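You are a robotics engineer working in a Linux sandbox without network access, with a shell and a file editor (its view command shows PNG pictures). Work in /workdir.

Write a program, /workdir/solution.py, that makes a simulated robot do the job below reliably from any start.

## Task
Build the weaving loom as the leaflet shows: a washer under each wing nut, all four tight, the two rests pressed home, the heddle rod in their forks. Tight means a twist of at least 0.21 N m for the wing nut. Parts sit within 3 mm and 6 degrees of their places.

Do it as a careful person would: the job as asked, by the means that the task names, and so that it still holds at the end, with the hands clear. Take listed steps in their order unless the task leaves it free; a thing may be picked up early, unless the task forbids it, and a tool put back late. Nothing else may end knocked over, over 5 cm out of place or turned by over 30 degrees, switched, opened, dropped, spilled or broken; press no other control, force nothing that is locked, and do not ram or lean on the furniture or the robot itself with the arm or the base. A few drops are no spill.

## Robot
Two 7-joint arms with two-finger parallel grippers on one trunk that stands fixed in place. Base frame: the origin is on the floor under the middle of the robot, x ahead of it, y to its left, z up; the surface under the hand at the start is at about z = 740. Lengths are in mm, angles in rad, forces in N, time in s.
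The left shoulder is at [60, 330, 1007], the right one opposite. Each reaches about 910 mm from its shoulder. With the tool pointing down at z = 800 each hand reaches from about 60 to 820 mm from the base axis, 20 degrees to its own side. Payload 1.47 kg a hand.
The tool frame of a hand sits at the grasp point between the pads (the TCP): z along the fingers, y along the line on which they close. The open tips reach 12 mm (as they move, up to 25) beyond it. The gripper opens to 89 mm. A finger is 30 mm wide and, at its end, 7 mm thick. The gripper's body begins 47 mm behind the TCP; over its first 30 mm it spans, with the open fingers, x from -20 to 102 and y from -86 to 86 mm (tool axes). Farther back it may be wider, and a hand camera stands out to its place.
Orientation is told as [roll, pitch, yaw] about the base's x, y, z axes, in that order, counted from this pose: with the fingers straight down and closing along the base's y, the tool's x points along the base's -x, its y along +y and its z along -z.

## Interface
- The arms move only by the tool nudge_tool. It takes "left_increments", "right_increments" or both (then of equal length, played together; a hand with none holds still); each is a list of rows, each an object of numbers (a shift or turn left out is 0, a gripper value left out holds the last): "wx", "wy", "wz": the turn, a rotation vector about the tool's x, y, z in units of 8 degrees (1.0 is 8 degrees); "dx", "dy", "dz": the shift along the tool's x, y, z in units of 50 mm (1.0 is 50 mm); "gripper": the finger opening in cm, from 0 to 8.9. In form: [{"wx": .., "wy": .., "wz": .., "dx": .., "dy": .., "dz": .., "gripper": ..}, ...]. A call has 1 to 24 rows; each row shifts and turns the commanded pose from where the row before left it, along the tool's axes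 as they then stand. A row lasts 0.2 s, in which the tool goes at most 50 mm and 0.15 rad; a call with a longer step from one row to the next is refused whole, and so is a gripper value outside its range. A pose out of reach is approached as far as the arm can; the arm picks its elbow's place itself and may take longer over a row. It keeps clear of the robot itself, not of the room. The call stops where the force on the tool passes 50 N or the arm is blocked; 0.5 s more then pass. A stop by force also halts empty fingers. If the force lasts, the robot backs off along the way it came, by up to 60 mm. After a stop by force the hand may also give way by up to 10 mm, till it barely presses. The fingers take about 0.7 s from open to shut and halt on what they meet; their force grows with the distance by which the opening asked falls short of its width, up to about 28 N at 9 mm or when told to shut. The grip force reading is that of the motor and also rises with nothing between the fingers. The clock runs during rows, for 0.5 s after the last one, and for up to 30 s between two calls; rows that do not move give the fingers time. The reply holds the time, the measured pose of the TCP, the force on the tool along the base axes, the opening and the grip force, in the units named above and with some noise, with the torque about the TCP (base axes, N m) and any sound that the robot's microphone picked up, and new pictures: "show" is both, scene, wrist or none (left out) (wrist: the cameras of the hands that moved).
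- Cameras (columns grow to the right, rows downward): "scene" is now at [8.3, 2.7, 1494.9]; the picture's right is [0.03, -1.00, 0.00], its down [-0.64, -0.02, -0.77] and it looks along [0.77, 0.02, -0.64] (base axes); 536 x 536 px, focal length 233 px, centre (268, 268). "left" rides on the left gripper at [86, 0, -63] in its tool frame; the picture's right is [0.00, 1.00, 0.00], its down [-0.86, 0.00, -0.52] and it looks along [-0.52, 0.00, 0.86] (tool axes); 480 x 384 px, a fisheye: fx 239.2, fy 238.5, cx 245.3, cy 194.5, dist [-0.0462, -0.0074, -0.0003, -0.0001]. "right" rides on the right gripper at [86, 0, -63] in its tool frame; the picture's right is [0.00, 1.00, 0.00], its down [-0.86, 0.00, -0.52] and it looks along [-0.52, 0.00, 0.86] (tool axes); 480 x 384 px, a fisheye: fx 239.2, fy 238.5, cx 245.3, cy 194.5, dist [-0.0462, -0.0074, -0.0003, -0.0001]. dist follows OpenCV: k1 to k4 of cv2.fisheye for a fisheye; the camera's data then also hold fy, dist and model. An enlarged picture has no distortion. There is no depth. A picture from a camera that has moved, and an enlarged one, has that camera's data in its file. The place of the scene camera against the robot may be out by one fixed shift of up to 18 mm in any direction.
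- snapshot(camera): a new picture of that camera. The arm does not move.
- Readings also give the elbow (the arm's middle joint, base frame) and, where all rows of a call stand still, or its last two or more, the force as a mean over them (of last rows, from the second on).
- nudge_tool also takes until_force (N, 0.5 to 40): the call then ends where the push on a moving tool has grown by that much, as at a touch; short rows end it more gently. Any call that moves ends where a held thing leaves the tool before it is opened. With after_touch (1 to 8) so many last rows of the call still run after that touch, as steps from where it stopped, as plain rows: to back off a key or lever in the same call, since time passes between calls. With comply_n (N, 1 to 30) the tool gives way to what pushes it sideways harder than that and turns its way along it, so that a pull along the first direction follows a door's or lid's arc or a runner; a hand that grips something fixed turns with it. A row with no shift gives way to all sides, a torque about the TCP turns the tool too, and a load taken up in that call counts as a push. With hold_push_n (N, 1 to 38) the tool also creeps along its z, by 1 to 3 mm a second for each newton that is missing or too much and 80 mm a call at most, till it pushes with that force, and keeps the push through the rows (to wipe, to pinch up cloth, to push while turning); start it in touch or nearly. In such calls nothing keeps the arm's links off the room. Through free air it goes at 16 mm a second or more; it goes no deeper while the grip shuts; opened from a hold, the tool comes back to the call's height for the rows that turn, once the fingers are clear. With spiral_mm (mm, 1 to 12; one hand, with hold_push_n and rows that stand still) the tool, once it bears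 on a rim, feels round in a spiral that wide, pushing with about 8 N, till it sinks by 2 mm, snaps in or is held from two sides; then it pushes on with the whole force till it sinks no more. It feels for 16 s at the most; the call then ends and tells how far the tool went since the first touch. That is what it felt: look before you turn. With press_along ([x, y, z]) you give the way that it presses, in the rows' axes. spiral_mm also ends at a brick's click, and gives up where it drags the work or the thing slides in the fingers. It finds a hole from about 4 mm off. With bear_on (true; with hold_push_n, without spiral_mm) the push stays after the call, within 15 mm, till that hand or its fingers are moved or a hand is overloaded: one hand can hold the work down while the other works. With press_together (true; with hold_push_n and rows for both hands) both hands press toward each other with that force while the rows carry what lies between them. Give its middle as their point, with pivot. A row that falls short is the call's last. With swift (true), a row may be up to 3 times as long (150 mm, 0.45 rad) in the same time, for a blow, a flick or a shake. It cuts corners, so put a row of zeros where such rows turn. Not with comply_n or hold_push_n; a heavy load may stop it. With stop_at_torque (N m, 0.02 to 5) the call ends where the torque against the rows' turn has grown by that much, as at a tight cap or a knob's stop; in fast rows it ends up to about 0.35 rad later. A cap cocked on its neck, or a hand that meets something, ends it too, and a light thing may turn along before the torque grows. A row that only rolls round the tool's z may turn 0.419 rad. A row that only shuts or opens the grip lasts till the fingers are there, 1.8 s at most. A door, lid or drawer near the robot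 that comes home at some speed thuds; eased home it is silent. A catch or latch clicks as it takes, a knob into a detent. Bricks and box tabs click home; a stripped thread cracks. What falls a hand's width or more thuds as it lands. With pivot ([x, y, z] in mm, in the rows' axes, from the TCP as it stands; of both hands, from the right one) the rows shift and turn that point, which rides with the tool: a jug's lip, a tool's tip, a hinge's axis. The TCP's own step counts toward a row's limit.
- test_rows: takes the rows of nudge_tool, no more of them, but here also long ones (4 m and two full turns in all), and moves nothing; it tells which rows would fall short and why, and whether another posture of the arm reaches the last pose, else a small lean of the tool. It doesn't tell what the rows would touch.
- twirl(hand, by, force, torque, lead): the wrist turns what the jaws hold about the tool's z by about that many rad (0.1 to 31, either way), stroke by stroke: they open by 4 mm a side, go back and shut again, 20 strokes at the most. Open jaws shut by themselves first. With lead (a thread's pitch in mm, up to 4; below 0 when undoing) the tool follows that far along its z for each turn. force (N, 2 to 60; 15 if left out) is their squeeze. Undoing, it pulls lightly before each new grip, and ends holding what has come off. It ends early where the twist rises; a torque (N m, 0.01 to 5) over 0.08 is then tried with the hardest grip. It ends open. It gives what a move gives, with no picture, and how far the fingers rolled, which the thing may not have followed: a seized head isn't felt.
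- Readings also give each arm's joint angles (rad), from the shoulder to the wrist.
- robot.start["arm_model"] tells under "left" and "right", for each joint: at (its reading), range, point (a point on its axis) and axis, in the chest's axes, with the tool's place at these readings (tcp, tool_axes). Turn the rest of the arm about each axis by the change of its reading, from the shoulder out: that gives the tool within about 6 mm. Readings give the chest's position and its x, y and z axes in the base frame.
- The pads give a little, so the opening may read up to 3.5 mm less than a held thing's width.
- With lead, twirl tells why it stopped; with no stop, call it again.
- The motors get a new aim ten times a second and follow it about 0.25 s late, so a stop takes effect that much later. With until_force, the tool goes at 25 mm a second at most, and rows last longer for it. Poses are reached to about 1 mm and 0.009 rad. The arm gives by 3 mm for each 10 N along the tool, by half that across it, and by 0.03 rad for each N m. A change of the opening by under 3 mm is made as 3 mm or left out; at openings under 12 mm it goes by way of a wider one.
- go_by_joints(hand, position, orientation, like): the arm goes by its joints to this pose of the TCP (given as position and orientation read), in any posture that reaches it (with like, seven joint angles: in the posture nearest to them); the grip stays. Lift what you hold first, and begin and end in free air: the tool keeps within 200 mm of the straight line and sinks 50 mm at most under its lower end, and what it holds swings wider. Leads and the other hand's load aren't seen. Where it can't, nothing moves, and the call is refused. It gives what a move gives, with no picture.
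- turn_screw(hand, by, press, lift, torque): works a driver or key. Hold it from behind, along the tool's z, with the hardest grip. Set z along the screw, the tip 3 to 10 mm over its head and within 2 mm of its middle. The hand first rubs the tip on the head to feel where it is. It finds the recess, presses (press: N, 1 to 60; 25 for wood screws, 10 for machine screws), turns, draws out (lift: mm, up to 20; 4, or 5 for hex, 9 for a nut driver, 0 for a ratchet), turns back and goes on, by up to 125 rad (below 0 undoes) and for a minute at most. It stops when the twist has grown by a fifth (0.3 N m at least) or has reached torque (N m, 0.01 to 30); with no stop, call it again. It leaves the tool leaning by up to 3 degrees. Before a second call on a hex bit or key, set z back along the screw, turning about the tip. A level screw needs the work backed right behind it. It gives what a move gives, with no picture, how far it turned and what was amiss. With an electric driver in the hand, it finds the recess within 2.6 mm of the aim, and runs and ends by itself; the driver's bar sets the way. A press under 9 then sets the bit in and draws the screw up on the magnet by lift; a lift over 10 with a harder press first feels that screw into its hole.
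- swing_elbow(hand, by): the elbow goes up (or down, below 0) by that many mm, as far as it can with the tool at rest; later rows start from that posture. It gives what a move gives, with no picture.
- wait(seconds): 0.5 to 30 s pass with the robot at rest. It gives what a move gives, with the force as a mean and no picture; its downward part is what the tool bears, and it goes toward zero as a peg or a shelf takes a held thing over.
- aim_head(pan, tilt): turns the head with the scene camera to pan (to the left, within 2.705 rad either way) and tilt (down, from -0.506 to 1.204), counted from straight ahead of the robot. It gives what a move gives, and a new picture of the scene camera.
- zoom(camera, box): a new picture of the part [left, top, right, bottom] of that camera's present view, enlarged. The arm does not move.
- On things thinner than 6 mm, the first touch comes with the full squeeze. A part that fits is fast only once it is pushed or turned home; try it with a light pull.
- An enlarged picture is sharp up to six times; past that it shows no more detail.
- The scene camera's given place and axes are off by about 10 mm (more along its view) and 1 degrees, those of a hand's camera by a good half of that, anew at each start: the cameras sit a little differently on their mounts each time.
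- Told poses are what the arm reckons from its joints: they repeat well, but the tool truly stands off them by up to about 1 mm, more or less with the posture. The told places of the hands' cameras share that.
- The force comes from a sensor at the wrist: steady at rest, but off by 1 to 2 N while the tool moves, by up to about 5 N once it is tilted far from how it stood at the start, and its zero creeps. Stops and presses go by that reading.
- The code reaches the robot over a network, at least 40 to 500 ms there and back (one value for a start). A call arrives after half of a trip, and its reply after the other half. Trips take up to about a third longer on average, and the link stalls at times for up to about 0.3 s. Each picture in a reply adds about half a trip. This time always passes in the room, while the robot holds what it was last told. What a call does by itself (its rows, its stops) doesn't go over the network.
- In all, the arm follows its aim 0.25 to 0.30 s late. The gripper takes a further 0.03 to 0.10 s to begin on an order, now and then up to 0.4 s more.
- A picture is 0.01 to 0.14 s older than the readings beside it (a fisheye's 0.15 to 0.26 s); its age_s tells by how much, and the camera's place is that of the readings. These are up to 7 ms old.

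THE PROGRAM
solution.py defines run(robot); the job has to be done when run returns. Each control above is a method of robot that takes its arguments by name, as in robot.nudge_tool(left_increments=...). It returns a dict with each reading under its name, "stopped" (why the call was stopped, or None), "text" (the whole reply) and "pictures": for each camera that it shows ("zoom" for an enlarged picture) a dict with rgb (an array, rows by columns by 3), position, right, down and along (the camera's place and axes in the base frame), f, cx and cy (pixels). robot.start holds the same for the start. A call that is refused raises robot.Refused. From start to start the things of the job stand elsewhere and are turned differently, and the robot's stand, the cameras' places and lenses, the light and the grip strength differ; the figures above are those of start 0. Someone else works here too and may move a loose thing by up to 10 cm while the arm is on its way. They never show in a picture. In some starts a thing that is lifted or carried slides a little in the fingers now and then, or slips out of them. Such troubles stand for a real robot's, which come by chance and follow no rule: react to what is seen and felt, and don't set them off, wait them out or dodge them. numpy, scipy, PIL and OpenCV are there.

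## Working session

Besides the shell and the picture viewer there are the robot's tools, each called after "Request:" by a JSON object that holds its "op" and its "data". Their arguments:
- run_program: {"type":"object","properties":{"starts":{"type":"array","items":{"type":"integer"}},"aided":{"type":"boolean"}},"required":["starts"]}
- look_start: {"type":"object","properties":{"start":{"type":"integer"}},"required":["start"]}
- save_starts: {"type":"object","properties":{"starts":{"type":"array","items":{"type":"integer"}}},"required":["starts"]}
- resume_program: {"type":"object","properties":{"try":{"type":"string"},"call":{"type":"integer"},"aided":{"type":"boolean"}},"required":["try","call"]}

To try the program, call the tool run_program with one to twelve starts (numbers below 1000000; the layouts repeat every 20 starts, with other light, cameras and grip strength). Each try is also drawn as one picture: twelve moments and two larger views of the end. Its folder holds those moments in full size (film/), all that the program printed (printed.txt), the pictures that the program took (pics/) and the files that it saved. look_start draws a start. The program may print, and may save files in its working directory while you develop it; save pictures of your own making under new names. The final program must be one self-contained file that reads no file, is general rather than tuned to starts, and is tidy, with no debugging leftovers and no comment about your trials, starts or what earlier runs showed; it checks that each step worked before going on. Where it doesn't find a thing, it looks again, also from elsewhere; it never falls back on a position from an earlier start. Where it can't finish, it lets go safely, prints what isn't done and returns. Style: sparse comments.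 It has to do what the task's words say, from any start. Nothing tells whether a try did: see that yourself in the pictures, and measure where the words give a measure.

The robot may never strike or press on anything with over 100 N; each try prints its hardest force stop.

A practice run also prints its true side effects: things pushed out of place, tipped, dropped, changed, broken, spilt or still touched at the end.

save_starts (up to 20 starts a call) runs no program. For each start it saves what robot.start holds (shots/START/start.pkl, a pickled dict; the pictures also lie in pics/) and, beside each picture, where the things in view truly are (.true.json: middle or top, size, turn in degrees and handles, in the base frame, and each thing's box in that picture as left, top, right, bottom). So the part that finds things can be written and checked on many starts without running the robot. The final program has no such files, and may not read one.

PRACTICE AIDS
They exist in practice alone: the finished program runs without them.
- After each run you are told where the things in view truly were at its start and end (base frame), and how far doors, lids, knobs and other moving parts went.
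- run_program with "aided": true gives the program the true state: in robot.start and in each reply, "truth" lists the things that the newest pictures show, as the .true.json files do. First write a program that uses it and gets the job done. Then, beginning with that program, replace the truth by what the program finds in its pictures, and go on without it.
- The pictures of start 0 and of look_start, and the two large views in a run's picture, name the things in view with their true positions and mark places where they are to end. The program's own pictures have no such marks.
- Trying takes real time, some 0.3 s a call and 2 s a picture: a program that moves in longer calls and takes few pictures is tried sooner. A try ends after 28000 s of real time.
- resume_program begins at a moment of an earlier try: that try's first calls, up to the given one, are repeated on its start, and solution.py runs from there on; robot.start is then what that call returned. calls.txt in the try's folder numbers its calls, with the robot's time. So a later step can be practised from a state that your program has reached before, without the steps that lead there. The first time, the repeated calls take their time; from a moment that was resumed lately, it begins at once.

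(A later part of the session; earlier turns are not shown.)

```bash
cd /workdir; cat see.py
```

```text
from parts import *
from functools import lru_cache
from numpy.lib.stride_tricks import sliding_window_view

CELLS = 20


def grid(xs, ys, z):
    x, y = np.meshgrid(xs, ys, indexing='ij')
    return np.stack([x, y, np.full(x.shape, z)], -1)


def silhouette(shape, uv, size):
    """The area that the shape covers, from the pixels of its corners."""
    mask, first = np.zeros(size[::-1], np.uint8), 0
    uv = np.int32(np.clip(uv, -4000, 4000) * 16)
    for part in shape.parts:
        cv2.fillConvexPoly(mask, cv2.convexHull(uv[first:first + len(part)]), 1, shift=4)
        first += len(part)
    return mask


def covered(view, items, uv, grow=1):
    """Which of these pixels show one of the (shape, pose) items."""
    mask = np.zeros(view.size[::-1], np.uint8)
    for shape, T in items:
        corners = apply(T, shape.V)
        if apply(inv(view.T), corners)[:, 2].min() > 5:
            mask |= silhouette(shape, view.project(corners), view.size)
    return sample(cv2.dilate(mask, np.ones((2 * grow + 1,) * 2, np.uint8)), uv) > 0


def evidence(view, kind, P, known):
    """For each point: 1 where the view shows the kind's colour, -1 where it shows another, 0 where it cannot tell."""
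    uv = view.project(P)
    level = 2 * kind.colour(view.hues(uv)) - 1
    alike = covered(view, [(t.kind.shape, t.T) for t in known if t.kind.colour is kind.colour], uv, 2)
    behind = covered(view, [(t.kind.shape, t.T) for t in known] + view.hidden_by[:1], uv)
    return np.float32(np.where(behind, np.maximum(level, 0), level) * (view.inside(uv) & ~alike))


def top_view(views, P, level):
    """A map over the points, each taken from the view that has it nearest and most in the middle."""
    out, best = np.full(P.shape[:2], -1, np.float32), np.zeros(P.shape[:2])
    for view in views:
        uv = view.project(P)
        worth = view.inside(uv) * (1.3 - np.abs(2 * uv / view.size - 1).max(-1)) / ((P - view.T[:3, 3]) ** 2).sum(-1) ** 2
        use = worth > best
        use[use] = ~covered(view, view.hidden_by[:1], uv[use]) if use.any() else False
        if use.any():
            out[use], best[use] = level(view, P[use]), worth[use]
    return out


def best_bar(level, P, length, width, yaws, rim=8.0):
    """Score, place and yaw of the rectangle that stands out most on the map."""
    cell = P[1, 0, 0] - P[0, 0, 0]
    n = int(np.hypot(length, width) / 2 + rim) // int(cell) + 1
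    spread = grid(*[np.arange(-n, n + 1) * cell] * 2, 0)
    found = []
    for yaw in yaws:
        outside = (np.abs(spread @ rz(yaw))[..., :2] - [length / 2, width / 2]).max(-1)
        inner, outer = outside < 0, (outside > 3) & (outside < 3 + rim)
        score = cv2.filter2D(level, -1, np.float32(inner / inner.sum() - 0.4 * outer / outer.sum()), borderType=cv2.BORDER_REPLICATE)
        found.append((score.max() / 1.4, P[np.unravel_index(score.argmax(), score.shape)], yaw))
    return max(found, key=lambda f: f[0])


@lru_cache(None)
def templates(kind):
    """The kind's silhouettes in all its turns, as a camera 200 mm away sees them."""
    i = np.arange(220) + 0.5
    tilt, around = np.arccos(1 - 2 * i / len(i)), np.pi * (1 + 5 ** 0.5) * i
    turns = np.concatenate([Rot.from_euler('ZYZ', np.stack([around, tilt, np.full(len(i), roll)], 1)).as_matrix()
                            for roll in np.arange(14) * np.pi / 14])
    masks = []
    for R in turns:
        corners = (kind.shape.V - kind.middle) @ R.T
        uv = corners[:, :2] * 200 / (200 + corners[:, 2:]) * CELLS / kind.radius + CELLS
        fine = silhouette(kind.shape, 2 * uv + 0.5, (4 * CELLS + 2,) * 2)
        masks.append(fine.reshape(2 * CELLS + 1, 2, -1, 2).sum((1, 3), dtype=np.uint8).ravel())
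    return turns, np.array(masks)


def same_turn(A, B, within):
    return min(angle_of(A.T @ B), angle_of(A.T @ B @ rz(np.pi))) < within


def match(view, kind, middle, known, slack=8.0, keep=10):
    """The poses near that point whose silhouettes best cover the kind's colour."""
    along = unit(middle - view.T[:3, 3])
    right = unit(np.cross(view.T[:3, 1], along))
    axes = np.stack([right, np.cross(along, right), along], 1)
    cell = kind.radius / CELLS
    n = int(slack / cell) + 1
    spread = grid(*[np.arange(-CELLS - n, CELLS + n + 1) * cell] * 2, 0).transpose(1, 0, 2)
    patch = evidence(view, kind, middle + spread @ axes.T, known)
    windows = sliding_window_view(patch, (2 * CELLS + 1,) * 2).reshape((2 * n + 1) ** 2, -1).T
    turns, masks = templates(kind)
    scores = np.vstack([np.float32(chunk) @ windows for chunk in np.array_split(masks, 8)])
    poses = []
    for k in np.argsort(-scores.max(1))[:400]:
        R = axes @ turns[k]
        if not any(same_turn(R, T[:3, :3], 0.4) for T in poses):
            row, column = divmod(scores[k].argmax(), 2 * n + 1)
            poses.append(frame(R, middle + axes @ [column - n, row - n, 0] * cell - R @ kind.middle))
            if len(poses) == keep:
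                break
    return poses


def agreement(view, thing, known):
    """How well the thing's silhouette and the patch of its colour overlap, from 0 to 1."""
    kind, eye = thing.kind, view.T[:3, 3]
    across = unit(np.cross(view.T[:3, 1], thing.middle - eye))
    axes = np.stack([across, unit(np.cross(thing.middle - eye, across)), np.zeros(3)])
    P = thing.middle + grid(*[np.linspace(-1.15, 1.15, 70) * kind.radius] * 2, 0) @ axes
    level = evidence(view, kind, P, known)
    inside = covered(view, [(kind.shape, thing.T)], view.project(P), 0)
    near = cv2.dilate(np.uint8(inside), np.ones((13, 13), np.uint8)) > 0
    hit, empty, left = level[inside].clip(0).sum(), -level[inside].clip(None, 0).sum(), level[near & ~inside].clip(0).sum()
    return hit / (hit + empty + 0.5 * left + 0.1 * inside.sum() + 1e-6)


def ring_map(view, P):
    """How much a washer's two rims stand out around each point of the map."""
    cell = P[1, 0, 0] - P[0, 0, 0]
    uv = view.project(P)
    shade = np.log(sample(view.smooth, uv) + 15)
    r = np.linalg.norm(grid(*[np.arange(-int(13 / cell), int(13 / cell) + 1) * cell] * 2, 0), axis=-1)

    def step(a, b):
        return cv2.filter2D(shade, -1, np.float32(a / a.sum() - b / b.sum()))

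    outer, inner = step((r > 7) & (r < 8.6), (r > 9.6) & (r < 11.2)), step((r > 3.9) & (r < 5.5), r < 2.8)
    body = np.float32((r > 4.2) & (r < 8.2))
    mean = cv2.filter2D(shade, -1, body / body.sum())
    mottle = np.sqrt(np.maximum(cv2.filter2D(shade ** 2, -1, body / body.sum()) - mean ** 2, 0).sum(-1))
    return np.minimum(np.linalg.norm(outer, axis=-1), np.linalg.norm(inner, axis=-1)) / (mottle + 0.05) * view.inside(uv, 20)
```

```bash
cd /workdir; cat bench.py
```

```text
from see import *


def levelled(thing):
    """Its pose, with the axes that are nearly level made so."""
    R = thing.T[:3, :3]
    for k in (0, 1):
        if abs(R[2, k]) < 0.045:
            R = turn(np.cross(R[:, k], unit(R[:, k] * [1, 1, 0]))) @ R
    return frame(R, thing.middle - R @ thing.kind.middle)


def nearer_way(T, like):
    return min((T, T @ HALF), key=lambda option: angle_of(option[:3, :3].T @ like[:3, :3]))


def bluer_than_table(view, P, table):
    uv = view.project(table)
    warmth = view.hues(uv)[view.inside(uv) & (sample(view.smooth, uv).mean(-1) > 40)].sum(-1)
    return np.clip((np.percentile(warmth, 65) - 0.18 - view.hues(view.project(P)).sum(-1)) / 0.1, -1, 1)


class Bench:
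    """The board and the things on the table, as they were last seen."""

    def __init__(self, views):
        P = grid(np.arange(250, 1000, 6.0), np.arange(-650, 800, 6.0), BOARD_Z)
        level = top_view(views, P, lambda view, Q: bluer_than_table(view, Q, P))
        score, place, yaw = best_bar(level, P, 360, 880, np.radians(np.arange(-12, 13, 2)), rim=120)
        if score < 0.2:
            raise Trouble('the board is not in sight')
        self.holders = Thing(holders, frame(rz(yaw), place), built=True)
        self.things = [self.holders]

    @property
    def board(self):
        return self.holders.T

    @property
    def wall(self):
        """Where the things that stand behind the board begin."""
        return self.board[0, 3] + 183

    def cast(self, views):
        """The board's hues in these views."""
        P = apply(self.board, grid(np.linspace(-160, 160, 30), np.linspace(-420, 420, 70), 0).reshape(-1, 3))
        hues = np.vstack([view.hues(view.project(P))[view.sees(P)] + view.cast for view in views])
        return np.median(hues[hues.sum(1) < np.percentile(hues.sum(1), 75)], 0)

    def all(self, kind, built=None):
        return [t for t in self.things if t.kind is kind and built in (None, t.built)]

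    def near(self, point, distance, skip=()):
        return [t for t in self.things if t not in skip and t.gap(point)[0] < distance]

    def ground(self, P, margin=0.0):
        on_board = (np.abs(apply(inv(self.board), P)[..., :2]) < [180 + margin, 440 + margin]).all(-1)
        return np.where(on_board, BOARD_Z, TABLE_Z)

    def height_over_support(self, thing, skip):
        P = thing.points
        height = (P[:, 2] - self.ground(P, -0.8)).min()
        in_hole = np.linalg.norm((P[:, None] - apply(self.board, HOLDER_HOLES))[..., :2], axis=2).min(1) < 5.5
        for other in self.near(thing.middle, thing.kind.radius, [thing, *skip]):
            Q = P[~in_hole] if other is self.holders else P
            if other.gap(Q).min() < 3:
                height = min([height] + [h for h in np.arange(-6, 3.1, 0.5) if other.gap(Q - h * UP).min() < -0.7][:1])
        return height

    def fit(self, views, thing, spread, reach, skip=(), axes=None, **how):
        """The thing's pose after a fit to the edges in these views, and the share of its edges that were met."""
        others = self.near(thing.middle, thing.kind.radius + 50, [thing, *skip])
        views = [v.behind(others) for v in views if v.inside(v.project(thing.points[::20])).any()]
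        centred = frame(axes, thing.middle)

        def moved(x):
            return centred @ nudged(np.eye(4), x) @ inv(centred) @ thing.T

        x, met = fit(lambda x: [(v, thing.kind.shape, moved(x)) for v in views], spread, reach, **how)
        return moved(x), met

    def held_pose(self, views, thing, pinched):
        """The pose of a thing between the fingers, where it may have slid or turned, and how sure that is."""
        axes, long = views[0].tool[:3, :3], thing.kind.radius > 60
        spread = [0.7, 0.7, 0.5, 1, 1, 1] if pinched else [2, 1, 2] + ([2, 4, 2] if long else [10, 12, 10])
        far, step = (9, 4) if long else (2.5, 2 if pinched else 4)
        starts = [(0, 0, 2, 0.6), (0, 0, 2, 0), (0, 0, 2 * far, 0.6), (0, 0, 2 * far, 0)]
        starts += [(x * far, z * far / 2, far, 0) for x, z in ((1, 0), (-1, 0), (0, 1), (0, -1))]
        best = thing.T, 0.0
        for x, z, reach, tinted in starts:
            trial = Thing(thing.kind, shifted(thing.T, axes @ [x, 0, z]))
            wide = np.array(spread) * (3 if reach > far else 1)
            trial.T = self.fit(views, trial, wide, reach, [thing], axes, step=step, rounds=8, tinted=tinted)[0]
            T, met = self.fit(views, trial, spread, 1.2, [thing], axes, tinted=0)
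            best = (T, met) if met > best[1] + 0.05 else best
            if best[1] > 0.8:
                return best
        if thing.kind in (nut, rest) and not pinched:
            trial = self.best_pose(views, thing.kind, thing.middle, [thing], held=True)[0]
            T, met = self.fit(views, trial, spread, 1.2, [thing], axes, tinted=0)
            best = (nearer_way(T, thing.T), met) if met > best[1] + 0.05 else best
        return best

    def set_down(self, thing, view, limit, skip=()):
        """Slides the thing along the line of sight until it bears on what is under it."""
        sight = unit(thing.middle - view.T[:3, 3])
        height = self.height_over_support(thing, skip)
        if abs(height) < limit and sight[2] < -0.4:
            thing.T = frame(p=-sight * height / sight[2]) @ thing.T
            return 0.0
        return height

    def best_pose(self, views, kind, middle, skip=(), slack=8.0, guesses=(), held=False):
        """The small part of that kind near the point, in whichever way it lies, and how sure that is."""
        known = self.near(middle, 90, skip)

        def score(thing, spread, reach, **how):
            thing.T, met = self.fit(views, thing, spread, reach, skip, **how)
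            return met * np.mean([agreement(view, thing, known) for view in views])

        found = []
        for view in views:
            for T in match(view, kind, middle, known, slack):
                thing = Thing(kind, T)
                if not held:
                    self.set_down(thing, view, kind.radius, skip)
                found.append(thing)
        found += [Thing(kind, T) for T in guesses]
        found.sort(key=lambda thing: -score(thing, [3, 3, 3, 20, 20, 20], 0.09 * kind.radius, step=6, rounds=5))
        ranked = []
        turned_over = [Thing(kind, t.T @ frame(turn(np.pi * X), REST_H * UP)) for t in found[:2] if kind is rest and t.T[2, 2] < -0.9]
        for thing in found[:3] + turned_over:
            sure = score(thing, [4, 4, 4, 10, 10, 10], 1.2)
            if not held:
                thing.T = levelled(thing)
                off = self.set_down(thing, views[0], 5 if len(views) == 1 else 2, skip)
                sure *= 0.7 if off else 1
            ranked.append((thing, sure))
        return max(ranked, key=lambda f: f[1])

    def search(self, views, kind, count, corner, extent):
        """Looks in that stretch of the table for so many more things of the kind, and adds those that it finds."""
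        cell = 3.0 if kind.radius > 60 else 1.5
        height = {rail: 17, beam: 14, rod: 11}.get(kind, 7)
        P = grid(*(np.arange(c, c + e, cell) for c, e in zip(corner, extent)), BOARD_Z + height)
        finder = self.find_bars if kind.radius > 60 else self.find_washers if kind is washer else self.find_small
        found = []
        for thing in finder(views, kind, P) if count else ():
            self.things.append(thing)
            found.append(thing)
            if len(found) == count:
                break
        return found

    def colour_map(self, views, kind, P):
        return top_view(views, P, lambda view, P: evidence(view, kind, P, self.things))

    def find_bars(self, views, kind, P):
        level = self.colour_map(views, kind, P)
        length = 170 if kind is rod else kind.size[0]
        for _ in range(5):
            score, place, yaw = best_bar(level, P, length, kind.size[1], np.radians(np.arange(0, 180, 4)))
            if score < 0.35:
                return
            thing = Thing(kind, frame(rz(yaw), [*place[:2], self.ground(place) - kind.shape.V[:, 2].min()]))
            thing.T, _ = self.fit(views, thing, [8, 8, 1, 0.5, 0.5, 5], 8, step=8)
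            thing.T, met = self.fit(views, thing, [4, 4, 3, 3, 3, 2], 3, step=8)
            if met > 0.4:
                self.set_down(thing, self.views_of(views, thing.middle)[0], 6)
                yield thing
            level[thing.gap(P * [1, 1, 0] + thing.middle * UP).reshape(level.shape) < 6] = 0

    def views_of(self, views, point):
        """The best view of the point, and one from elsewhere if that is nearly as good."""
        def worth(view):
            rim = np.abs(2 * view.project(point) / view.size - 1).max() + 70 * view.scale(point) / view.size[0]
            return view.sees(point[None])[0] * view.scale(point) * min(1, 2 - rim) ** 4 * unit(view.T[:3, 3] - point)[2]

        best, *others = sorted(views, key=worth, reverse=True)
        return [best] + [v for v in others if worth(v) > 0.3 * worth(best) and np.linalg.norm(v.T[:3, 3] - best.T[:3, 3]) > 40][:1]

    def find_small(self, views, kind, P):
        level = self.colour_map(views, kind, P).clip(0)
        disc = cv2.getStructuringElement(cv2.MORPH_ELLIPSE, (int(1.05 * kind.radius) | 1,) * 2).astype(np.float32)
        doubtful = []
        for _ in range(kind.count + 4):
            share = cv2.filter2D(level, -1, disc / disc.sum())
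            if share.max() < 0.1:
                break
            place = P[np.unravel_index(share.argmax(), share.shape)]
            best = self.views_of(views, place)
            view = best[0]
            thing, sure = self.best_pose(best, kind, place, slack=0.4 * kind.radius)
            if sure < 0.35:
                raised = view.on_plane(view.project(place), place[2] + 0.8 * kind.radius)
                thing, sure = max((thing, sure), self.best_pose(best, kind, raised, slack=0.4 * kind.radius), key=lambda f: f[1])
            if sure > 0.35:
                level[covered(view, [(kind.shape, thing.T)], view.project(P), int(4 * view.scale(place)))] = 0
                yield thing
            else:
                level[np.linalg.norm(P - place, axis=-1) < 0.8 * kind.radius] = 0
                doubtful.append((sure, thing))
        for sure, thing in sorted(doubtful, key=lambda f: -f[0]):
            if sure > 0.1:
                yield thing

    def find_washers(self, views, kind, P):
        peaks = []
        for view in views:
            corners = view.on_plane(box((0, view.size[0]), (0, view.size[1]), (0,))[:, :2], P[0, 0, 2])
            low, high = np.maximum(corners.min(0), P[0, 0]), np.minimum(corners.max(0), P[-1, -1])
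            if (high - low)[:2].min() > 30:
                Q = grid(np.arange(low[0], high[0], 0.8), np.arange(low[1], high[1], 0.8), P[0, 0, 2])
                score = ring_map(view, Q)
                tops = (score == cv2.dilate(score, np.ones((15, 15), np.uint8))) & (score > 0.6)
                peaks += [(s, p, view) for s, p in zip(score[tops], Q[tops])]
        for _, place, view in sorted(peaks, key=lambda f: -f[0])[:30]:
            thing = Thing(kind, frame(self.board[:3, :3], place))
            self.set_down(thing, view, 20)
            if all(np.linalg.norm((t.middle - thing.middle)[:2]) > 9 for t in self.all(washer)):
                thing.T, met = self.fit([view], thing, [3, 3, 0.3, 0, 0, 0], 2, step=2)
                if met > 0.6:
                    yield thing
```

```bash
cd /workdir; cat hand.py plan.py
```

```text
from bench import *

DOWN = np.diag([-1.0, 1.0, -1.0])
LIKED = np.array([0.3, 0.4, 0.0, 1.3, 0.0, 0.9, 0.0])
SEEDS = [LIKED, LIKED + [0, 0, 0, 0.8, 1.5, 0, -2.2], LIKED + [0, 0, 0, 0.8, -1.5, 0, 2.2]]
SWING_Z = BOARD_Z + 90


def pointing(yaw, pitch=0.0):
    """Tool axes: at yaw 0 the camera is on the far side; pitch leans the hand back from its camera."""
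    return rz(yaw + np.pi) @ DOWN @ turn([0, pitch, 0])


def lifted(T, height):
    return shifted(T, height * UP)


class Arm:
    def __init__(self, model, chest):
        self.at, self.range = np.array(model['at']), np.array(model['range'])
        self.point, self.axis = np.array(model['point']) + chest, unit(model['axis'])
        self.tool = frame(Rot.from_matrix(np.transpose(model['tool_axes'])).as_matrix(), np.add(model['tcp'], chest))
        self.shoulder = self.point[0]
        self.wrist = apply(inv(self.tool), self.point[5])
        self.span = 648.9
        self.solved = {}

    def forward(self, q):
        T, points, axes = np.eye(4), [], []
        for R, p, a in zip(turn(self.axis * (q - self.at)[:, None]), self.point, self.axis):
            points.append(T[:3, :3] @ p + T[:3, 3]), axes.append(T[:3, :3] @ a)
            T = T @ frame(R, p - R @ p)
        return T @ self.tool, np.array(points), np.array(axes)

    def balls(self, q):
        """Centres and radii of balls that hold the forearm and the wrist."""
        T, points, axes = self.forward(q)
        wrist, hinge, z = points[5], axes[5], T[:3, 2]
        back = axes[4] * np.sign(axes[4] @ (points[3] - wrist))
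        top = T[:3, 3] + z * self.wrist[2]
        centres = [wrist - 15 * hinge, wrist + 55 * hinge, wrist + 90 * back + 45 * hinge, wrist + 180 * back + 15 * hinge,
                   wrist + 260 * back, top, top + 60 * z, top + 120 * z]
        return np.array(centres), np.array([48, 48, 55, 55, 55, 48, 45, 45.0])

    def slack(self, T):
        """How much farther the arm could stretch at this pose."""
        z = T[..., :3, 2]
        d = T[..., :3, 3] + z * self.wrist[2] - self.shoulder
        along = (d * z).sum(-1)
        return self.span - np.hypot(along, np.sqrt((d * d).sum(-1) - along ** 2) - np.hypot(*self.wrist[:2]))

    def solve(self, goal, q, liked=None, rounds=50):
        q = np.array(q, float)
        for i in range(rounds):
            T, points, axes = self.forward(q)
            e = np.r_[(goal[:3, 3] - T[:3, 3]) / 300, Rot.from_matrix(goal[:3, :3] @ T[:3, :3].T).as_rotvec()]
            settling = liked is not None and i < rounds // 2
            if not settling and np.linalg.norm(e) < 1e-3:
                return q
            J = np.vstack([np.cross(axes, T[:3, 3] - points).T / 300, axes.T])
            back = J.T @ np.linalg.inv(J @ J.T + 5e-4 * np.eye(6))
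            d = back @ e
            if settling:
                d += 0.3 * (np.eye(7) - back @ J) @ (liked - q)
            q = np.clip(q + d / max(1, np.abs(d).max() / 0.4), self.range[:, 0] + 0.05, self.range[:, 1] - 0.05)
        return None

    def ease(self, q):
        """Above 0 where the joints have room, and the wrist and elbow stay clear of the table and the trunk."""
        elbow, wrist = self.forward(q)[1][[3, 5]]
        return min(250 * (np.minimum(q - self.range[:, 0], self.range[:, 1] - q).min() - 0.22), wrist[2] - TABLE_Z - 100,
                   elbow[2] - TABLE_Z - 250, np.hypot(*wrist[:2]) - 260, wrist[0] - 150)

    def posture(self, goal, ease=0):
        """Joint angles near the pose with at least that ease, or None."""
        key = (ease, *np.r_[goal[:3, 3] / 20, goal[:3, 0] * 12, goal[:3, 2] * 12].round())
        if self.slack(goal) < 5:
            return None
        if key not in self.solved:
            found = (self.solve(goal, seed, LIKED) for seed in SEEDS)
            self.solved[key] = next((q for q in found if q is not None and self.ease(q) > ease), None)
        return self.solved[key]


class Hand:
    def __init__(self, robot, state, name):
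        self.robot, self.state, self.name = robot, state, name
        self.side = 1 if name == 'left' else -1
        self.arm = Arm(state['arm_model'][name], state['chest position'])
        self.lens = View(state['pictures'][name])
        self.mount = inv(self.pose) @ self.lens.told
        self.fix, self.cast = np.eye(4), np.zeros(2)
        self.aim, self.rested = self.pose, True
        self.load, self.grasp = None, None
        self.in_air, self.snaps = self.felt, 0

    def reading(self, what):
        return np.array(self.state[f'{self.name}_{what}'], float)

    @property
    def pose(self):
        return frame(Rot.from_euler('xyz', self.reading('orientation')).as_matrix() @ DOWN, self.reading('position'))

    @property
    def opening(self):
        return float(self.reading('gripper_width'))

    @property
    def joints(self):
        return self.reading('joint angles')

    @property
    def felt(self):
        """The upward force on the tool, and the twist against a screw's tightening."""
        return np.array([self.reading('wrist_force')[2], self.reading('ft_torque')[2]])

    @property
    def winding(self):
        """The last joint's angle, counted so that it falls as a screw is tightened."""
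        return -self.joints[6] * np.sign(self.arm.axis[6] @ self.arm.tool[:3, 2])

    def call(self, control, **args):
        """Tells why the move ended early, if it did."""
        try:
            reply = getattr(self.robot, control)(**args)
        except self.robot.Refused as refusal:
            self.aim = self.pose
            raise Refusal(str(refusal))
        self.state.update(reply)
        off = inv(self.aim) @ self.pose
        give = np.linalg.norm(self.reading('wrist_force'))
        if reply['stopped'] or np.linalg.norm(off[:3, 3]) > 2.5 + 0.4 * give or angle_of(off[:3, :3]) > 0.025 + 0.002 * give:
            self.aim = self.pose
        self.rested = False
        self.snaps += 'snap' in reply['text'].partition('heard')[2]
        if self.load:
            self.load.T = self.pose @ self.grasp
            if 'left the tool' in (reply['stopped'] or ''):
                name, self.load = self.load.kind.name, None
                raise Lost(f'a {name} has slipped out of the hand')
        return reply['stopped'] or ('the arm leant on something' if 'leant on' in reply['text'] else None)

    def way(self, start, goal, step):
        """Poses along a straight line, turning evenly."""
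        spin = Rot.from_matrix(goal[:3, :3] @ start[:3, :3].T).as_rotvec()
        shift = goal[:3, 3] - start[:3, 3]
        n = int(np.ceil(max(np.linalg.norm(shift) / step, np.linalg.norm(spin) / 0.14, 1e-3)))
        return [frame(turn(spin * s) @ start[:3, :3], start[:3, 3] + shift * s) for s in np.arange(1, n + 1) / n]

    def follow(self, poses, pause=0, openings=None, **how):
        """Plays the poses, then that many still rows, with openings by row; tells why the hand stopped, if it did."""
        poses = poses + poses[-1:] * pause
        for first in range(0, len(poses), 24):
            rows = []
            for i, T in enumerate(poses[first:first + 24], first):
                d = inv(self.aim) @ T
                values = np.r_[d[:3, 3] / 50, Rot.from_matrix(d[:3, :3]).as_rotvec() / np.radians(8)].round(6)
                rows.append({k: float(v) for k, v in zip(('dx', 'dy', 'dz', 'wx', 'wy', 'wz'), values) if v})
                if i in (openings or {}):
                    rows[-1]['gripper'] = float(np.clip(openings[i], 0, 89)) / 10
                rows[-1] = rows[-1] or {'dz': 0.0}
                self.aim = T
            stopped = self.call('nudge_tool', **{f'{self.name}_increments': rows}, **how)
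            if stopped:
                return stopped
        self.rested = pause > 1
        return None

    def move(self, *goals, step=40.0, **how):
        poses = [self.aim]
        for goal in goals:
            poses += self.way(poses[-1], goal, step)
        return self.follow(poses[1:], **how)

    def shift(self, by, **how):
        return self.move(shifted(self.aim, by), **how)

    def rolled(self, angle, step=0.41):
        """The poses of a turn about the tool's own axis."""
        n = int(np.ceil(abs(angle) / step + 1e-6))
        return [self.aim @ frame(rz(angle * s)) for s in np.arange(1, n + 1) / n]

    def wound(self, angle, step=0.41):
        return self.rolled(self.winding - angle, step)

    def settle(self, goal, within=0.35, lever=30.0):
        """Works off what the joints leave short of the pose."""
        for _ in range(4):
            off = goal[:3, :3] @ self.pose[:3, :3].T
            miss = goal[:3, 3] - self.pose[:3, 3]
            if max(np.linalg.norm(miss[:2]), abs(miss[2]) / 2, lever * angle_of(off)) < within:
                break
            self.move(frame(off @ self.aim[:3, :3], self.aim[:3, 3] + miss), pause=1)

    def grip(self, opening):
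        stopped = self.follow([self.aim], openings={0: opening})
        self.rested = True
        return stopped

    def rest(self):
        if not self.rested:
            self.follow([self.aim])
            self.rested = True

    def above(self, T, height):
        """The pose so much higher, drawn in as far as the arm's reach asks."""
        T = lifted(T, height)
        while self.arm.slack(T) < 6:
            T = shifted(T, 2 * unit((self.arm.shoulder - T[:3, 3]) * [1, 1, 0.2]))
        return T

    def outline(self):
        """The corners of the hand and its load, in tool axes."""
        corners = [box(*b) for b in hand_boxes(self.opening)]
        return np.vstack(corners + ([apply(self.grasp, self.load.kind.shape.V)] if self.load else []))

    def route(self, a, b, wall, depth=3):
        """Postures by which the joints go from a to b in nearly straight legs, high enough and short of the wall."""
        outline, path, low, far = self.outline(), [], [], []
        for q in np.linspace(a, b, 13):
            T, (centres, radii) = self.arm.forward(q)[0], self.arm.balls(q)
            swept = apply(T, outline)
            path.append(T)
            low.append(SWING_Z - min(swept[:, 2].min(), (centres[:, 2] - radii).min()))
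            far.append(max(swept[:, 0].max(), (centres[:, 0] + radii).max()) - wall + 15)
        line = np.array(path)[:, :3, 3] - path[0][:3, 3]
        stray = np.linalg.norm(line - np.linspace(0, line[-1], 13), axis=1).max()
        if depth == 0 or (stray < 140 and max(low) < max(low[0], low[-1], 10) + 8 and max(far) < max(far[0], far[-1], -2) + 2
                          and line[:, 2].min() > min(line[-1, 2], 0) - 30):
            return [b]
        middle = self.arm.solve(self.above(shifted(path[6], -max(max(far) + 10, 0) * X), max(max(low), 0)), (a + b) / 2)
        middle = (a + b) / 2 if middle is None else middle
        return self.route(a, middle, wall, depth - 1) + self.route(middle, b, wall, depth - 1)

    def swing(self, posture, wall):
        for q in self.route(self.joints, posture, wall):
            self.aim = T = self.arm.forward(q)[0]
            stopped = self.call('go_by_joints', hand=self.name, position=T[:3, 3].tolist(), like=q.tolist(),
                                orientation=Rot.from_matrix(T[:3, :3] @ DOWN).as_euler('xyz').tolist())
            self.aim = self.pose
            self.insist(stopped)

    def travel(self, goal, wall=np.inf, opening=None):
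        """Goes up, over by the joints, and down to the pose, keeping on this side of the wall."""
        like = next((q for q in (self.arm.posture(goal, ease) for ease in (0, -40)) if q is not None), None)
        if like is None:
            raise Trouble(f'the {self.name} hand cannot reach {goal[:3, 3].round()}')
        off = inv(self.aim) @ goal
        if np.linalg.norm(off[:3, 3]) > 50 or angle_of(off[:3, :3]) > 0.35 or np.abs(like - self.joints).max() > 0.5:
            start, end = (self.above(T, max(SWING_Z - apply(T, self.outline())[:, 2].min(), 0)) for T in (self.aim, goal))
            if start[2, 3] > self.aim[2, 3] + 5:
                self.insist(self.move(start, step=30))
            exact = self.arm.solve(end, like)
            like = like if exact is None else exact
            try:
                self.swing(like, wall)
            except Refusal:
                self.insist(self.move(self.above(self.aim, 60)))
                self.swing(self.arm.posture(frame(pointing(0), [450, 300 * self.side, 960])), wall)
                self.swing(like, wall)
        self.insist(self.move(goal, step=30, pause=2, openings=None if opening is None else {0: opening}))

    def insist(self, stopped):
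        if stopped:
            raise Trouble(f'the {self.name} hand was stopped: {stopped}')

    def view(self, picture):
        view = View(picture, self.fix, self.cast)
        view.tool = view.told @ inv(self.mount)
        body = [box(*b) for b in hand_boxes(self.opening)[[0, 2, 7, 10]]]
        view.hidden_by = [(Shape(finger_parts(self.opening) + body), view.tool)]
        view.margin = 0.3 if self.opening < 5 else 1.5
        return view

    def zoom(self, left, top, right, bottom):
        self.rest()
        self.in_air = self.felt
        reply = self.robot.zoom(camera=self.name, box=[int(left), int(top), int(right), int(bottom)])
        return self.view(reply['pictures']['zoom'])

    def look(self, points, margin=8.0):
        """An enlarged picture that holds these points with a margin in mm."""
        self.rest()
        self.lens.T = self.pose @ self.mount @ self.fix
        points = np.reshape(points, (-1, 3))
        uv = self.lens.project(points)
        half = np.clip(np.ptp(uv, axis=0).max() / 2 + margin * self.lens.scale(points.mean(0)), 36, 150)
        centre = np.clip((uv.min(0) + uv.max(0)) / 2, half, self.lens.size - half)
        return self.zoom(*(centre - half), *(centre + half))

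    def eye_pose(self, target, yaw, height):
        """The upright pose that has the camera so high over the target."""
        R = pointing(yaw)
        return frame(R, target + height * UP - R @ self.mount[:3, 3])

    def study_fingers(self):
        """Finds how the camera sits on its mount from the outlines of the fingers."""
        self.travel(frame(pointing(-self.side * 1.9, 0.85), [370, 400 * self.side, 890]))
        self.fingers = []
        for opening, area in ((89, (120, 134, 370, 384)), (50, (150, 194, 340, 384)), (20, (160, 200, 330, 370))):
            self.grip(opening)
            view = self.zoom(*area)
            view.hidden_by = []
            self.fingers.append((view, finger_shape(self.opening)))
        tries = []
        for x, y in ((0, 0), (6, 0), (-6, 0), (0, 7), (0, -7)):
            tries.append(self.fit_mount(frame(p=[x, y, 0]), 9))
            if tries[-1][-1] > 0.9:
                break
        self.fix = self.fit_mount(max(tries, key=lambda found: found[-1])[0], 1)[0]

    def fit_mount(self, fix, reach, stands=(), board=np.eye(4)):
        """The camera's mount and the board's pose that best suit the fingers and these sets of views."""
        def place(x):
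< truncated lines 315-324 >
...d(fix, x), nudged(board, np.r_[x[6:8], 0, 0, 0, x[8]]), met
from hand import *
from collections import Counter, namedtuple
from itertools import islice, product

PAD_HALF, PAD_INSET = 14.5, 1.4
Carry = namedtuple('Carry', 'cost thing hand grip tool opening grasp goal release')


def both(*values):
    return (0.0,) + tuple(s * v for v in values for s in (1, -1))


def either_way(T):
    return [(0.0, T), (0.0, T @ HALF)]


def frames(R, places):
    T = np.tile(frame(R), (len(places), 1, 1))
    T[:, :3, 3] = places
    return T


def distance(boxes, P):
    """The least distance, along an axis, of these points from these boxes."""
    return min([np.maximum(b[:, 0] - P, P - b[:, 1]).max(1).min() for b in boxes]) if len(P) else np.inf


class Grip:
    """A way to hold a kind: the pads close along axis on an anchor, which lies one of these margins inside them."""

    def __init__(self, axis, width, anchors, margins, pitches=(0.0,), rolls=(0.0,), floor=1.5, cost=0.0, slack=14):
        self.axis, self.width, self.floor, self.slack = axis, width, floor, slack
        self.anchors = np.array(anchors, float)
        self.turns = [(turn([0, p, 0]), turn([r, 0, 0]), cost + 1.6 * abs(p) + 8 * abs(r)) for p, r in product(pitches, rolls)]
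        seats = np.array([(x, m) for m in margins for x in both(7.0, PAD_HALF - m)])
        self.seats = np.c_[seats[:, 0], np.zeros(len(seats)), tip_depth(width) - PAD_INSET - seats[:, 1]]
        self.seat_costs = 2 * (1 - seats[:, 1] / margins[0]) ** 2 + 0.6 * (seats[:, 0] / 12) ** 4
        tips = np.vstack([p[p[:, 2] > 0] for p in finger_parts(width)[:2]])
        tips = tips[np.abs(tips[:, 1]) > width / 2 + 3]
        body = np.vstack([box(*b) for b in hand_boxes(width + slack)[:4]])
        self.lows = np.vstack([tips, body])
        self.heights = np.r_[np.full(len(tips), floor), np.full(len(body), 5.0)]

    def poses(self, T):
        """Costs, tool poses, and those poses square to the thing, as it sits once the pads have closed."""
        anchors = apply(T, self.anchors)[:, None]
        costs = (np.linalg.norm(self.anchors - self.anchors[0], axis=1)[:, None] / 40 + self.seat_costs).ravel()
        for sign, (pitch, roll, cost) in product((1, -1), self.turns):
            y = sign * T[:3, :3] @ self.axis
            z = unit(y[2] * y - UP)
            square = np.stack([np.cross(y, z), y, z], 1) @ pitch
            if abs(y[2]) < 0.7 and abs((square @ roll)[2, 1]) < 0.6:
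                yield (costs + cost,) + tuple(frames(R, (anchors - self.seats @ R.T).reshape(-1, 3)) for R in (square @ roll, square))


def bar_grip(width, height, margins):
    return Grip(Y, width, [(x, 0, height) for x in both(25, 50, 70)], margins, both(0.15, 0.3, 0.45), both(0.1, 0.2, 0.3))


LEANS = both(0.15, 0.3, 0.45, 0.6, 0.75, 0.9, 1.05, 1.17)
NUT_WINGS = Grip(Y, 2.5, [(0, 0, 14.5)], [3.8])
GRIPS = {
    rail: [bar_grip(32, 10, [5.5, 3, 1])],
    beam: [bar_grip(30, 8, [4.5, 2, 0.5])],
    rod: [bar_grip(22, 0, [6.5, 4.5, 3])],
    washer: [Grip(Y, 18.06, [(0, 0, 0.8)], [3.0, 2.3], both(0.12, 0.25, 0.38, 0.5))],
    nut: [Grip(X, 31.8, [(0, 0, NUT_TIP)], [4, 3, 2.5, 2.1, 1.7], LEANS, both(0.1, 0.2), floor=-0.2, slack=9)],
    rest: [Grip(X, 40, [(0, 0, z) for z in (24, 16, 31)], [7, 5, 4, 3], LEANS, both(0.15), floor=0.8),
           Grip(Y, 16, [(0, 0, 17)], [7, 4], LEANS, cost=0.3),
           Grip(UP, 50, [(0, 0, 13)], [5, 3], both(0.2), cost=3.0)],
}
LYING = {nut: turn([np.radians(116), 0, 0]), rest: turn([np.pi / 2, 0, 0])}


class Planner:
    def __init__(self, bench, hands):
        self.bench, self.hands = bench, hands
        self.failed = []

    def clear_of_room(self, grip, tools):
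        clear = (tools[:, 2, 2] < -0.22) & ((tools[:, 2, :3] @ grip.lows.T - grip.heights).min(1) + tools[:, 2, 3] >= TABLE_Z)
        P = grip.lows @ tools[clear, :3, :3].transpose(0, 2, 1) + tools[clear, None, :3, 3]
        clear[clear] = ((P[..., 2] - self.bench.ground(P, 1.5) >= grip.heights) & (P[..., 0] < self.bench.wall)).all(1)
        return clear

    def crowding(self, grip, tool, own, others):
        """A cost for how little room the hand has there, and the opening that suits it; None if it has no room."""
        back = inv(tool)
        own, others = apply(back, own), apply(back, others)
        others = others[(np.abs(others - [35, 0, -50]) < [80, 90, 110]).all(1)]
        for slack, cost in ((grip.slack, 0.0), (8, 0.3), (5.5, 1.0)):
            boxes = hand_boxes(grip.width + slack)
            fingers = boxes[[5, 6, 8, 9]]
            fingers[0, 1, 0], fingers[2, 1, 1] = grip.width / 2, -grip.width / 2
            fingers[[0, 2], 2, 1] = tip_depth(grip.width)
            near = min(distance(fingers, others), distance(boxes[[0, 1, 2, 3, 4, 7, 10]], np.vstack([own, others])) - 3)
            if near > (3.0 if slack > 6 else 0.8):
                return cost + 0.3 * max(3 - near, 0), grip.width + slack
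        return None

    def strain(self, hand, tool, load=None):
        """A cost for how hard the pose is on the arm; None if it is out of reach or the arm would touch something."""
        q = hand.arm.posture(tool) if hand.arm.slack(tool) > 7 else None
        if q is None:
            return None
        centres, radii = hand.arm.balls(q)
        centres += tool[:3, 3] - hand.arm.forward(q)[0][:3, 3]
        room = min((centres[:, 2] - radii - self.bench.ground(centres, 40)).min(), (self.bench.wall - centres[:, 0] - radii).min())
        low = centres[:, 2] - radii < SWING_Z
        if low.any():
            room = min([room] + [(t.gap(centres[low]) - radii[low]).min() for t in self.bench.things if t is not load]
                       + [(600 - np.abs(centres[low, 1] - self.bench.board[1, 3]) - radii[low]).min()])
        if room < 12:
            return None
        tried = sum(h is hand and angle_of(T[:3, :3].T @ tool[:3, :3]) < 0.2 and np.linalg.norm((T - tool)[:3, 3]) < 15 for h, T in self.failed)
        return (max(25 - hand.arm.slack(tool), 0) / 25 + max(abs(q[6]) - 2.4, 0) + max(30 - room, 0) / 30
                + 0.05 * np.abs(q - LIKED).sum() + 1.2 * tried)

    def surroundings(self, thing, place):
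        return np.vstack([t.points for t in self.bench.near(place, 260, [thing])] + [np.zeros((1, 3))])

    def carries(self, thing, T, goals, grips, hands=None, limit=np.inf):
        """The cheapest way to take the thing at T and bring it to one of the (cost, pose) goals with one grip."""
        picks = []
        for grip in grips if goals else ():
            for costs, tools, squares in grip.poses(T):
                picks += [(costs[k], grip, tools[k], squares[k]) for k in np.flatnonzero(self.clear_of_room(grip, tools))]
        points = thing.kind.points[::3]
        others = self.surroundings(thing, T[:3, 3])
        goal_costs, poses = np.array([g[0] for g in goals]), np.array([g[1] for g in goals])
        around, best = {}, None
        for cost, grip, tool, square in sorted(picks, key=lambda p: p[0]):
            if cost + goal_costs.min() >= limit - 0.5:
                break
            ends = poses @ inv(T) @ square
            end_costs = goal_costs + 0.5 * np.arccos(np.clip(-ends[:, 2, 2], -1, 1))
            ks = np.flatnonzero(self.clear_of_room(grip, ends) & (cost + end_costs < limit))
            room = self.crowding(grip, tool, apply(T, points), others) if len(ks) else None
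            for hand in (hands or self.hands) if room else ():
                near = ks[hand.arm.slack(ends[ks]) > 7]
                strain = self.strain(hand, tool) if len(near) else None
                if strain is None:
                    continue
                there = inv(hand.aim) @ tool
                so_far = cost + room[0] + strain + 0.5 * (angle_of(there[:3, :3]) > 0.3 or np.linalg.norm(there[:3, 3]) > 120)
                for k in near[np.argsort(end_costs[near])]:
                    if so_far + end_costs[k] >= limit - 0.2:
                        break
                    strain = self.strain(hand, ends[k], thing)
                    if strain is not None and so_far + end_costs[k] + strain < limit:
                        if k not in around:
                            around[k] = self.surroundings(thing, poses[k][:3, 3])
                        release = self.crowding(grip, ends[k], apply(poses[k], points), around[k])
                        total = so_far + end_costs[k] + strain + release[0] if release else np.inf
                        if total < limit:
                            best, limit = Carry(total, thing, hand, grip, tool, room[1], inv(square) @ T, poses[k], release[1]), total
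        return best

    def laid(self, kind, R, place):
        """The pose with these axes that has the middle over the place and the lowest point on the ground."""
        T = frame(R, np.r_[place[:2], 0] - R @ kind.middle)
        return lifted(T, self.bench.ground(place) - apply(T, kind.shape.V)[:, 2].min())

    def free_places(self, count, thing=None):
        """Bare places on the table before the board, the handiest first."""
        long = thing is not None and thing.kind.radius > 60
        places = apply(self.bench.board, grid([-235, -275, -315, -355], np.arange(-400, 401, 50.0), 0).reshape(-1, 3))
        reach = np.linspace(-1, 1, 15)[:, None] * Y * (thing.kind.radius if long else 30)
        others = [t for t in self.bench.things if t is not thing or not long]
        handy = [440, thing.middle[1] if long else 0]
        free = []
        for p in sorted(places, key=lambda p: np.linalg.norm(p[:2] - handy)):
            if (len(free) < count and p[0] > 310 and all(np.linalg.norm(p - other) > 70 for other in free)
                    and min(t.gap(p + reach).min() for t in others) > (45 if long else 60)):
                free.append(p)
        return free

    def resting_poses(self, thing, count):
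        """Poses on bare places in which the thing lies steadily."""
        if thing.kind is washer:
            places = [apply(self.bench.board, [x, STRIP_Y, 8]) for x in np.arange(-120, 61, 30.0)]
            return [frame(self.bench.board[:3, :3], p) for p in places
                    if np.linalg.norm(thing.middle - p) > 20 and all(t.gap(p)[0] > 18 for t in self.bench.all(washer) if t is not thing)]
        if thing.kind in LYING:
            turns = [rz(a) @ LYING[thing.kind] for a in np.arange(8) * np.pi / 4]
        else:
            turns = [rz(np.pi / 2)]
        return [self.laid(thing.kind, R, p) for p in self.free_places(count, thing) for R in turns]

    def resting_goals(self, thing):
        return [goal for T in self.resting_poses(thing, 3) for goal in either_way(T)]

    def upright_goals(self):
        """Poses on a bare place from which a wing nut that is let go comes to stand on its foot."""
        return [(2 * tilt ** 2, self.laid(nut, rz(yaw) @ turn([tilt, 0, 0]), p)) for p in self.free_places(5)
                for yaw in np.arange(12) * np.pi / 6 for tilt in both(0.3, 0.45, 0.56, 0.65, 0.72)]

    def cheapest(self, things, goals_of, grips, limit=np.inf):
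        best = None
        for thing in things:
            best = self.carries(thing, thing.T, goals_of(thing), grips, limit=best.cost if best else limit) or best
        return best

    def first_carry(self, things, goals, grips):
        """A carry of one of the things to a goal, else to a place from which one is possible; and whether it is the former."""
        def stops(thing):
            found = []
            for T in self.resting_poses(thing, 3):
                onward = self.carries(thing, T, goals, grips, limit=7) if len(found) < 12 else None
                found += [(onward.cost + 1.5, T @ way) for way in (np.eye(4), HALF)] if onward else []
            return found

        direct = self.cheapest(things, lambda thing: goals, grips, 9)
        if direct and direct.cost < 5.5:
            return direct, True
        stop = self.cheapest(things, stops, GRIPS[things[0].kind], direct.cost if direct else 14)
        return (stop, False) if stop else (direct, True)

    def has_room(self, thing, T):
        """Whether the hand could come straight down around the thing at T."""
        grip, own, others = GRIPS[thing.kind][0], apply(T, thing.kind.points[::3]), self.surroundings(thing, T[:3, 3])
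        return any(self.crowding(grip, tool, own, others) for _, tools, _ in islice(grip.poses(T), 1)
                   for tool in tools[self.clear_of_room(grip, tools)])

    def slides(self, thing):
        """Cost, direction and length of the slides that would bring the thing into the open."""
        points, others = thing.points[::3], self.bench.near(thing.middle, 110, [thing])
        for yaw, length in product(np.arange(16) * np.pi / 8, (20, 40, 60)):
            d = rz(yaw) @ X
            gaps = [min([t.gap(points + s * d).min() for t in others] + [25]) for s in np.linspace(0, length, 7)]
            after = points + length * d
            outside = (np.abs(apply(inv(self.bench.board), after)[:, :2]) - [180, 440]).max(1)
            if min(gaps) > min(gaps[0], 1) - 1.5 and after[:, 0].max() < self.bench.wall - 40 and (outside.max() < -5 or outside.min() > 8):
                ends = (self.laid(thing.kind, rz(a) @ thing.T[:3, :3], thing.middle + length * d) for a in both(0.5))
                yield length / 40 + d[0] / 3 - gaps[-1] / 10 - 1.5 * sum(self.has_room(thing, T) for T in ends), d, length

    def push(self, things):
        """The cost, thing, hand and ends of the best stroke by which the shut fingers push a thing into the open."""
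        boxes, sole, best = hand_boxes(0), box((-16, 16), (-7, 7), (0,)), None
        slides = sorted(((*slide, thing) for thing in things for slide in self.slides(thing)), key=lambda s: s[0])
        for (cost, d, length, thing), quarter, aside in product(slides, range(4), both(5, 10)):
            cost += abs(aside) / (20, 10)[quarter % 2 == 0] + 0.3 * (quarter % 2 == 0)
            if best and cost > best[0] - 0.3:
                continue
            R = pointing(np.arctan2(d[1], d[0]) + quarter * np.pi / 2)
            line = thing.middle + aside * np.cross(UP, d) + np.arange(-70, length + 1, 2.0)[:, None] * d
            floor = self.bench.ground((line[15:, None] + sole @ R.T).reshape(-1, 3), 2).max()
            tools = frames(R, line * [1, 1, 0] + (floor + 1.5 + tip_depth(0)) * UP)
            touch = next((k for k, T in enumerate(tools) if distance(boxes, apply(inv(T), thing.points[::3])) < 0), 0)
            stroke, others = tools[touch - 3:touch + length // 2 + 1], self.surroundings(thing, thing.middle)
            if touch < 3 or min(distance(boxes, apply(inv(T), others)) for T in stroke[::4]) < 2:
                continue
            for hand in self.hands:
                strains = [self.strain(hand, T) for T in stroke[[0, -1]]]
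                if None not in strains and (best is None or cost + max(strains) < best[0]):
                    best = cost + max(strains), thing, hand, stroke[0], stroke[-1]
        return best
```

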